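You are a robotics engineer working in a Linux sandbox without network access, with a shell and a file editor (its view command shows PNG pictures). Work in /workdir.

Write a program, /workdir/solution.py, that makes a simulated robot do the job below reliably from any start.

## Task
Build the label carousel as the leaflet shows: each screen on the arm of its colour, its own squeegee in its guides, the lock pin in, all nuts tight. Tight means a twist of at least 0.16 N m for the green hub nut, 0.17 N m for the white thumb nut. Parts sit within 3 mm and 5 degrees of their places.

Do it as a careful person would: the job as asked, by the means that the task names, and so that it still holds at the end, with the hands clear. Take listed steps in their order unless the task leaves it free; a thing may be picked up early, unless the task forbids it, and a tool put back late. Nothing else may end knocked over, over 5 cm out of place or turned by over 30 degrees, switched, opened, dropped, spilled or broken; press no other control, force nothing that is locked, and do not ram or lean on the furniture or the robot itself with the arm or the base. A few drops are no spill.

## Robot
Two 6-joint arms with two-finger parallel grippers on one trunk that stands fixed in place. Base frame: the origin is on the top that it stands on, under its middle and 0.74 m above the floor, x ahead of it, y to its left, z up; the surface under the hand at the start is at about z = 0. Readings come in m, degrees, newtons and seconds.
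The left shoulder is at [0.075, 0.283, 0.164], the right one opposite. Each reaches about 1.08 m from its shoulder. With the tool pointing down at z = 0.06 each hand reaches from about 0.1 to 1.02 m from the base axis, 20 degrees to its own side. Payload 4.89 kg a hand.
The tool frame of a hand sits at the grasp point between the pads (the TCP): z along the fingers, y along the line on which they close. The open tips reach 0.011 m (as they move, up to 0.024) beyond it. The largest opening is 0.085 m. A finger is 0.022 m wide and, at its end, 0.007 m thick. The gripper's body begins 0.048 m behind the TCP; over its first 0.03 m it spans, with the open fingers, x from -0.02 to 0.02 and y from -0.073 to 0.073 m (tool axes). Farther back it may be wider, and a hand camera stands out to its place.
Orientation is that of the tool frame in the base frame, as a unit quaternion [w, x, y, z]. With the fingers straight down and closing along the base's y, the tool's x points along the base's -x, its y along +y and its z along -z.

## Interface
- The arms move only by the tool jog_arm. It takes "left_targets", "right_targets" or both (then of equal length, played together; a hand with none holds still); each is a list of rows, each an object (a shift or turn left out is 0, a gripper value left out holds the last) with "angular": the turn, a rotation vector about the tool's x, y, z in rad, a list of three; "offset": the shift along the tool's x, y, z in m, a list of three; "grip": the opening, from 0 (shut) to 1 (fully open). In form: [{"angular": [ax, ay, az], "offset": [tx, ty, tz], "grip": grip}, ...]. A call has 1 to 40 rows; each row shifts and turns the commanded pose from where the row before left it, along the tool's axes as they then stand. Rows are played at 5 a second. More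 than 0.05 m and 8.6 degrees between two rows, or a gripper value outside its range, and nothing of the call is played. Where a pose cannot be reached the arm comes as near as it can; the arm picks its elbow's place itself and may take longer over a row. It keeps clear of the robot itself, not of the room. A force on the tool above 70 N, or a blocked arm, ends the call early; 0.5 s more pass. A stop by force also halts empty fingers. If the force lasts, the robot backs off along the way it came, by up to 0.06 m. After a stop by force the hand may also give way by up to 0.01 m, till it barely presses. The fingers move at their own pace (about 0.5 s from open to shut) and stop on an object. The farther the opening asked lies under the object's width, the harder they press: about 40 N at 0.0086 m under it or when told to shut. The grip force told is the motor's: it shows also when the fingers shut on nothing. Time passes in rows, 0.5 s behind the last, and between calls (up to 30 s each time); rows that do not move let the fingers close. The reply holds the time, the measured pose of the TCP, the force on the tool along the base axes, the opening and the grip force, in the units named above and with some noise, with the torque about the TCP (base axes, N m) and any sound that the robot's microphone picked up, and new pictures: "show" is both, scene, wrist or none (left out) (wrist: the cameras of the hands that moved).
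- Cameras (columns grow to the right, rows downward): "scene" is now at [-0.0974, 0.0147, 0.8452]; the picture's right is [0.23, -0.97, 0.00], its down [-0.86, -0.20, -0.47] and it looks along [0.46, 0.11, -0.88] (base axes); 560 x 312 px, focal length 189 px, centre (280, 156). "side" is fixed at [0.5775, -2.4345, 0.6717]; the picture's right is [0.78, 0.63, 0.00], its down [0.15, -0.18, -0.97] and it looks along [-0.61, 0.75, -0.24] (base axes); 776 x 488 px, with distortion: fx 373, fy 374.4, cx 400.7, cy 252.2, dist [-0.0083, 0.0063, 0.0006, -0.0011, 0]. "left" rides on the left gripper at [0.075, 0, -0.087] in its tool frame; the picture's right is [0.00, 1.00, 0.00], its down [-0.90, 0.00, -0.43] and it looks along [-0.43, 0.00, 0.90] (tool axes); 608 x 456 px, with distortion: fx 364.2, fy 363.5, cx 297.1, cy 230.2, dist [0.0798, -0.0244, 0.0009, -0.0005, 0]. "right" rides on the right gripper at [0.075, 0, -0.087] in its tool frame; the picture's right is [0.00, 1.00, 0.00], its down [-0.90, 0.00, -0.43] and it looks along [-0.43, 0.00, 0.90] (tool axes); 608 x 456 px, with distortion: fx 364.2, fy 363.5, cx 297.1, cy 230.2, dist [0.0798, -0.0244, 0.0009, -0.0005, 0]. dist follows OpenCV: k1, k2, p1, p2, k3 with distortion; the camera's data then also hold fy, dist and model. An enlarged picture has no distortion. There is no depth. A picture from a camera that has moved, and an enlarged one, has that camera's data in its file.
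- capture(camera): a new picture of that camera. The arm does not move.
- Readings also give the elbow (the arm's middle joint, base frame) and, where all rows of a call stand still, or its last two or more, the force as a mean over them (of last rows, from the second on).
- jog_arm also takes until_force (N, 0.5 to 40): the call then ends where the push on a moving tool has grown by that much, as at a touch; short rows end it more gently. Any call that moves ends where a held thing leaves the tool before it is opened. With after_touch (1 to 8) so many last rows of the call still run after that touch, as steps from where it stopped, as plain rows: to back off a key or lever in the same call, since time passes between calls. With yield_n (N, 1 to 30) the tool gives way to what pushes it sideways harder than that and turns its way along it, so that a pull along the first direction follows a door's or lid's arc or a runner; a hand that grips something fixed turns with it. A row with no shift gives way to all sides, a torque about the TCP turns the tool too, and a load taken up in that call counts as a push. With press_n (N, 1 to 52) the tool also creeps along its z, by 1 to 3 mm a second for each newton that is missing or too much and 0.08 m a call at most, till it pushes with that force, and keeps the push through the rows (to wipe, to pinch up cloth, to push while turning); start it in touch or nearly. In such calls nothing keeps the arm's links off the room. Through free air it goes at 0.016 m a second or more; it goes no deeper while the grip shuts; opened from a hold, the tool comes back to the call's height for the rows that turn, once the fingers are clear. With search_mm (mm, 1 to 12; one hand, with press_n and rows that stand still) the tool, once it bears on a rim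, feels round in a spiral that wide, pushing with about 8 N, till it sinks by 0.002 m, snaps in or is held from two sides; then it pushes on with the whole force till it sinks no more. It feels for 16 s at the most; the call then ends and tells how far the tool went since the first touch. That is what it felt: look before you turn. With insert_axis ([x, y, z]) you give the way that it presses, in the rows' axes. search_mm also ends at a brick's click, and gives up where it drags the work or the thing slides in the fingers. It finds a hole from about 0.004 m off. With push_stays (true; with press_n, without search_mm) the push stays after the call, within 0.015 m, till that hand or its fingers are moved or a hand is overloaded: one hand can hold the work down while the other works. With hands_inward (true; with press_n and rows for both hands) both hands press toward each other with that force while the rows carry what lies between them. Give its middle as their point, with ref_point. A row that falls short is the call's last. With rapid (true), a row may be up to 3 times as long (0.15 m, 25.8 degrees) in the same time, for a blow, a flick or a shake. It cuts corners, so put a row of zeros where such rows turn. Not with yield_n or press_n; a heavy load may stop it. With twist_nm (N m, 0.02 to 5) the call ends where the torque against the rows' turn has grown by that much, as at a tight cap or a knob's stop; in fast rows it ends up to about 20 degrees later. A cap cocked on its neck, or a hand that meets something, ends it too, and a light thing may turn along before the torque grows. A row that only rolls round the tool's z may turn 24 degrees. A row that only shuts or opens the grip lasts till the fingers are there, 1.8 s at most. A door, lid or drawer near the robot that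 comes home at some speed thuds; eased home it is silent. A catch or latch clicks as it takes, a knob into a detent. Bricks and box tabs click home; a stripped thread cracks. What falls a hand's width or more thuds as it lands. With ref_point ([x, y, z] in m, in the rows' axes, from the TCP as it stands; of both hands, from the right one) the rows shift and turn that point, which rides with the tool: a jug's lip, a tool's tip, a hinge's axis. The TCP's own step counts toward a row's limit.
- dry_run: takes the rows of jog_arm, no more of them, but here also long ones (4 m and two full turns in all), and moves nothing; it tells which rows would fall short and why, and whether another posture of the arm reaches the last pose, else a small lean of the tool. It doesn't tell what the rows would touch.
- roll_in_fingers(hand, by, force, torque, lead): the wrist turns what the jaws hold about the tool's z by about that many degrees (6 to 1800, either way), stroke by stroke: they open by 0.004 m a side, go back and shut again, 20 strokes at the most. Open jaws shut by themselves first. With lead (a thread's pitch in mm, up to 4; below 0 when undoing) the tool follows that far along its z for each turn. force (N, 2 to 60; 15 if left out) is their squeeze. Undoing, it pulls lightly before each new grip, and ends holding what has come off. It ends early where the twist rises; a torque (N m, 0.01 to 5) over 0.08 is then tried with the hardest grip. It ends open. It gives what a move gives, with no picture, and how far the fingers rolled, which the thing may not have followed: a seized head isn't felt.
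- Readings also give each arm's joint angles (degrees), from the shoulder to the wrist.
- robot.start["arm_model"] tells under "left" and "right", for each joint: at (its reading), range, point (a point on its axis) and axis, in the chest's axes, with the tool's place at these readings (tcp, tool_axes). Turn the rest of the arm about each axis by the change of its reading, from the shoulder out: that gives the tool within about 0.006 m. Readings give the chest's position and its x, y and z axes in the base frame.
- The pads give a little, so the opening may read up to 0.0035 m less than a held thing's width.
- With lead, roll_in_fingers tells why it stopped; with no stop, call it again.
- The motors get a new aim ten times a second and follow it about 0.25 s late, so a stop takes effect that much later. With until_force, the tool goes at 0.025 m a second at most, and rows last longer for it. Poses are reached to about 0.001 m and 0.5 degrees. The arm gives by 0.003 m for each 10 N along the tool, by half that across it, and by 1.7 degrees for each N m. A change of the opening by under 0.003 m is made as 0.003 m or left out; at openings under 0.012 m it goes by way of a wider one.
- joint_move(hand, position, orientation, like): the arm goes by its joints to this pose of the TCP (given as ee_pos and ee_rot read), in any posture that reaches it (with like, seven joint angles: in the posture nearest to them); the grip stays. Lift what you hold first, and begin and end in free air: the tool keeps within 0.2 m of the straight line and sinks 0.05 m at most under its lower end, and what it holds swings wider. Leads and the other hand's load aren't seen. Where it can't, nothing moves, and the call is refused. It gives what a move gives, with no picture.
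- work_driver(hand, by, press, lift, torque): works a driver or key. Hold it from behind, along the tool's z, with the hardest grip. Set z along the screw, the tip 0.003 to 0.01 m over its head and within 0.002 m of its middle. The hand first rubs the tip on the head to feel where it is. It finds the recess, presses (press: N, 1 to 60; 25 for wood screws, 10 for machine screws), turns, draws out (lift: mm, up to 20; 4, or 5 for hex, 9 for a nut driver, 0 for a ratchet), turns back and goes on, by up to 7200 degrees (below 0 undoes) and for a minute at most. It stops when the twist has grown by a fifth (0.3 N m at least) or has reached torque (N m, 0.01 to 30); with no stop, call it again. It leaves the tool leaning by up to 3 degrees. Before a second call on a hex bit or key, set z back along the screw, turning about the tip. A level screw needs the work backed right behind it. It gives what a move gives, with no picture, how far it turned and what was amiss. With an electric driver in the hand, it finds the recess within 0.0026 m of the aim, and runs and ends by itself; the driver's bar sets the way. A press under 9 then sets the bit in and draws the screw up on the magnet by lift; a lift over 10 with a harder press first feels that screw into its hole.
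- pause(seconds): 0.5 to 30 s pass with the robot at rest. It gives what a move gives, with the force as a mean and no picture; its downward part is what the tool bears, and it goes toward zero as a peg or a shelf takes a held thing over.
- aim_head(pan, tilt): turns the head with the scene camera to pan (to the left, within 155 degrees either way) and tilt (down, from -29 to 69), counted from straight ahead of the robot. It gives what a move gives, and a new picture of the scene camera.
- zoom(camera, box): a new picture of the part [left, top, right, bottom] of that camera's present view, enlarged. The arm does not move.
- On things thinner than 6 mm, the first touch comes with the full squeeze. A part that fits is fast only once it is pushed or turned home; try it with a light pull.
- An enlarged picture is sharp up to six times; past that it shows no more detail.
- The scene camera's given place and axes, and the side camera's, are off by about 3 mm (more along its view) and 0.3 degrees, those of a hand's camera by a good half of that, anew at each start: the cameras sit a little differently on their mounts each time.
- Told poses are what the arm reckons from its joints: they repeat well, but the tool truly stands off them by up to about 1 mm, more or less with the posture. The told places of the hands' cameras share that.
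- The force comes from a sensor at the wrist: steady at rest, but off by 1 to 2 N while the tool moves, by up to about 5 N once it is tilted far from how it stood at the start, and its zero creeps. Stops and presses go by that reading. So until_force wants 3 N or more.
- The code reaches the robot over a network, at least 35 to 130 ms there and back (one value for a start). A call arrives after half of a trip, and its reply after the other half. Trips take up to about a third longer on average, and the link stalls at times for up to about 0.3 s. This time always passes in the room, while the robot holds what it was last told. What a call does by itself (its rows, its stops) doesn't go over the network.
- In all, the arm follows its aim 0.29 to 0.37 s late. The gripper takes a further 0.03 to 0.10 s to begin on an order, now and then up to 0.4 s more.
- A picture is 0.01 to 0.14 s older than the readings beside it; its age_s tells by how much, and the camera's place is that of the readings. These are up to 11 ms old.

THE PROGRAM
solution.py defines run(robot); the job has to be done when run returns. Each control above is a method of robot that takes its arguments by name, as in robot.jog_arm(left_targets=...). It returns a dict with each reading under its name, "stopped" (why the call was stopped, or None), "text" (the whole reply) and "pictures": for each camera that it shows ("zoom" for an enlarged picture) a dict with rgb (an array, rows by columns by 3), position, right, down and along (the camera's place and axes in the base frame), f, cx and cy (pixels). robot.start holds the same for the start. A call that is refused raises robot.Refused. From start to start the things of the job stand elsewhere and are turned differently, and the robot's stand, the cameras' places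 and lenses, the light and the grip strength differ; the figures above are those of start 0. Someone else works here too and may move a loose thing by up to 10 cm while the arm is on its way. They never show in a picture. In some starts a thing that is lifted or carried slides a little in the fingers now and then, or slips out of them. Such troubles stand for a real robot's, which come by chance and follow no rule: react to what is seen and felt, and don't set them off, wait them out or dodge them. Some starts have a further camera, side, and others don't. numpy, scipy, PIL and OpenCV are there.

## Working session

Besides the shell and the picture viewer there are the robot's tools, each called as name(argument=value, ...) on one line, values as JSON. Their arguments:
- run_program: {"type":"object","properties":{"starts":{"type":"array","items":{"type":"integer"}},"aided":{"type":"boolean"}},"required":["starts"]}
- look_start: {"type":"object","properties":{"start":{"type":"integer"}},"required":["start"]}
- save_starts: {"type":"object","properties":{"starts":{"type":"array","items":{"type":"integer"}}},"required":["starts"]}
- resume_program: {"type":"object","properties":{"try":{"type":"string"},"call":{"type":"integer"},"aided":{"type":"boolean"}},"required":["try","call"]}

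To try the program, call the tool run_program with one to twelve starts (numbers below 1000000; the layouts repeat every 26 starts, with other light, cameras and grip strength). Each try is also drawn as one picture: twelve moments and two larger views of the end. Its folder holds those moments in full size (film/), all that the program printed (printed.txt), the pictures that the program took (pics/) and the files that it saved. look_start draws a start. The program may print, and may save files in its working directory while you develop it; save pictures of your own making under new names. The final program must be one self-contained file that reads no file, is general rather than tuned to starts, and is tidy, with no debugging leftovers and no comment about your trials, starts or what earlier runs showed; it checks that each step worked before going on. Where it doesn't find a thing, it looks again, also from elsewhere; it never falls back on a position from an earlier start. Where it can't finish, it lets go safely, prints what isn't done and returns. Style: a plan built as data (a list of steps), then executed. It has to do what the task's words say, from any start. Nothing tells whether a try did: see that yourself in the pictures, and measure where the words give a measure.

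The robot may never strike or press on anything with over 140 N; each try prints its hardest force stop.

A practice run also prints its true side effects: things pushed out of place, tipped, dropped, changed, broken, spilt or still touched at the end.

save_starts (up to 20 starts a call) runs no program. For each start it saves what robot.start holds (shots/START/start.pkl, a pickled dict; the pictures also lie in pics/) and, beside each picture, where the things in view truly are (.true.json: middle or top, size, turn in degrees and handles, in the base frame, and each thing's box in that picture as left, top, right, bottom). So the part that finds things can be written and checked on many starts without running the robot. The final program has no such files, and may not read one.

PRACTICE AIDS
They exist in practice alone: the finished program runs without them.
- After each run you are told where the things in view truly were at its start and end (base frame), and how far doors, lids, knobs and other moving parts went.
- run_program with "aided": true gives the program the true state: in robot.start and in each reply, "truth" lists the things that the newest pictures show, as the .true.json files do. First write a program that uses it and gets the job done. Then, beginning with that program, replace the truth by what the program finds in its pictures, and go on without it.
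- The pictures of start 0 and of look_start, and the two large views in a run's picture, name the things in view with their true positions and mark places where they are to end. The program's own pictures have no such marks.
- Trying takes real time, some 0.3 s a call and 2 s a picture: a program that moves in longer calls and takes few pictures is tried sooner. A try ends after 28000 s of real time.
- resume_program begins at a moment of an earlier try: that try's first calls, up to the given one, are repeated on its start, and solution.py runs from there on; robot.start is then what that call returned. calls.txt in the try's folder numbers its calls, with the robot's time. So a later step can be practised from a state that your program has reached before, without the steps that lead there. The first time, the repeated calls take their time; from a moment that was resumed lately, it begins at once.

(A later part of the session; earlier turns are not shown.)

View /tmp/ends60.png

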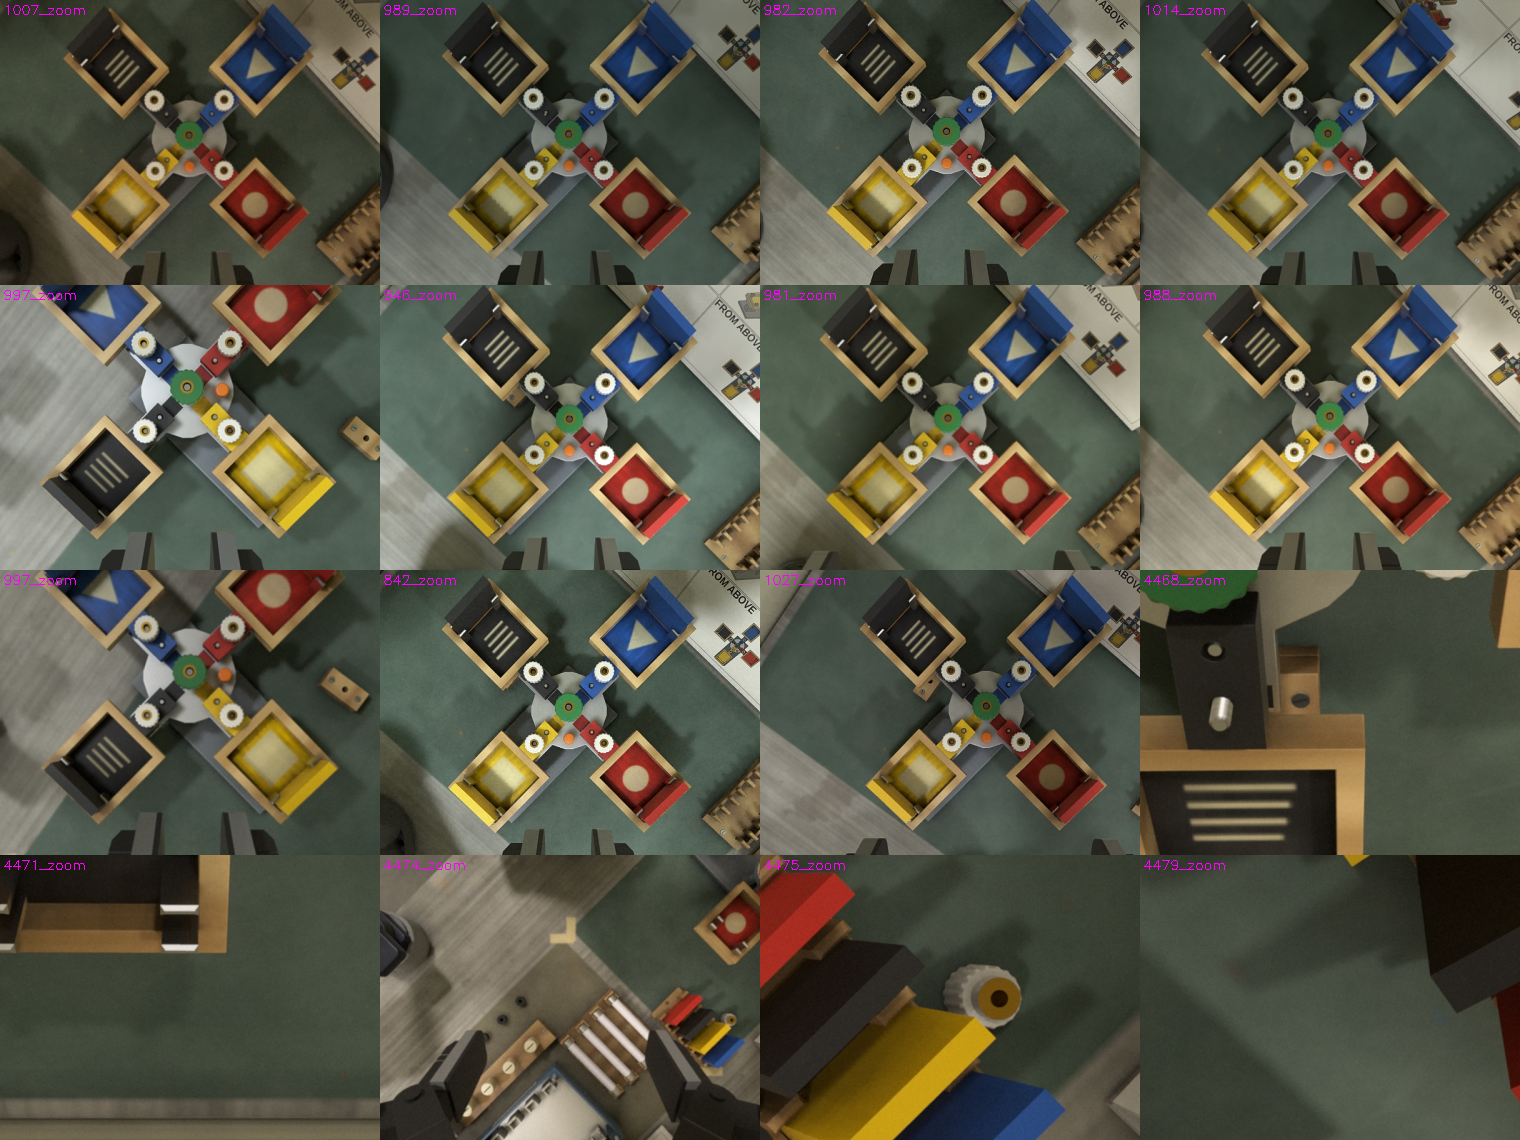

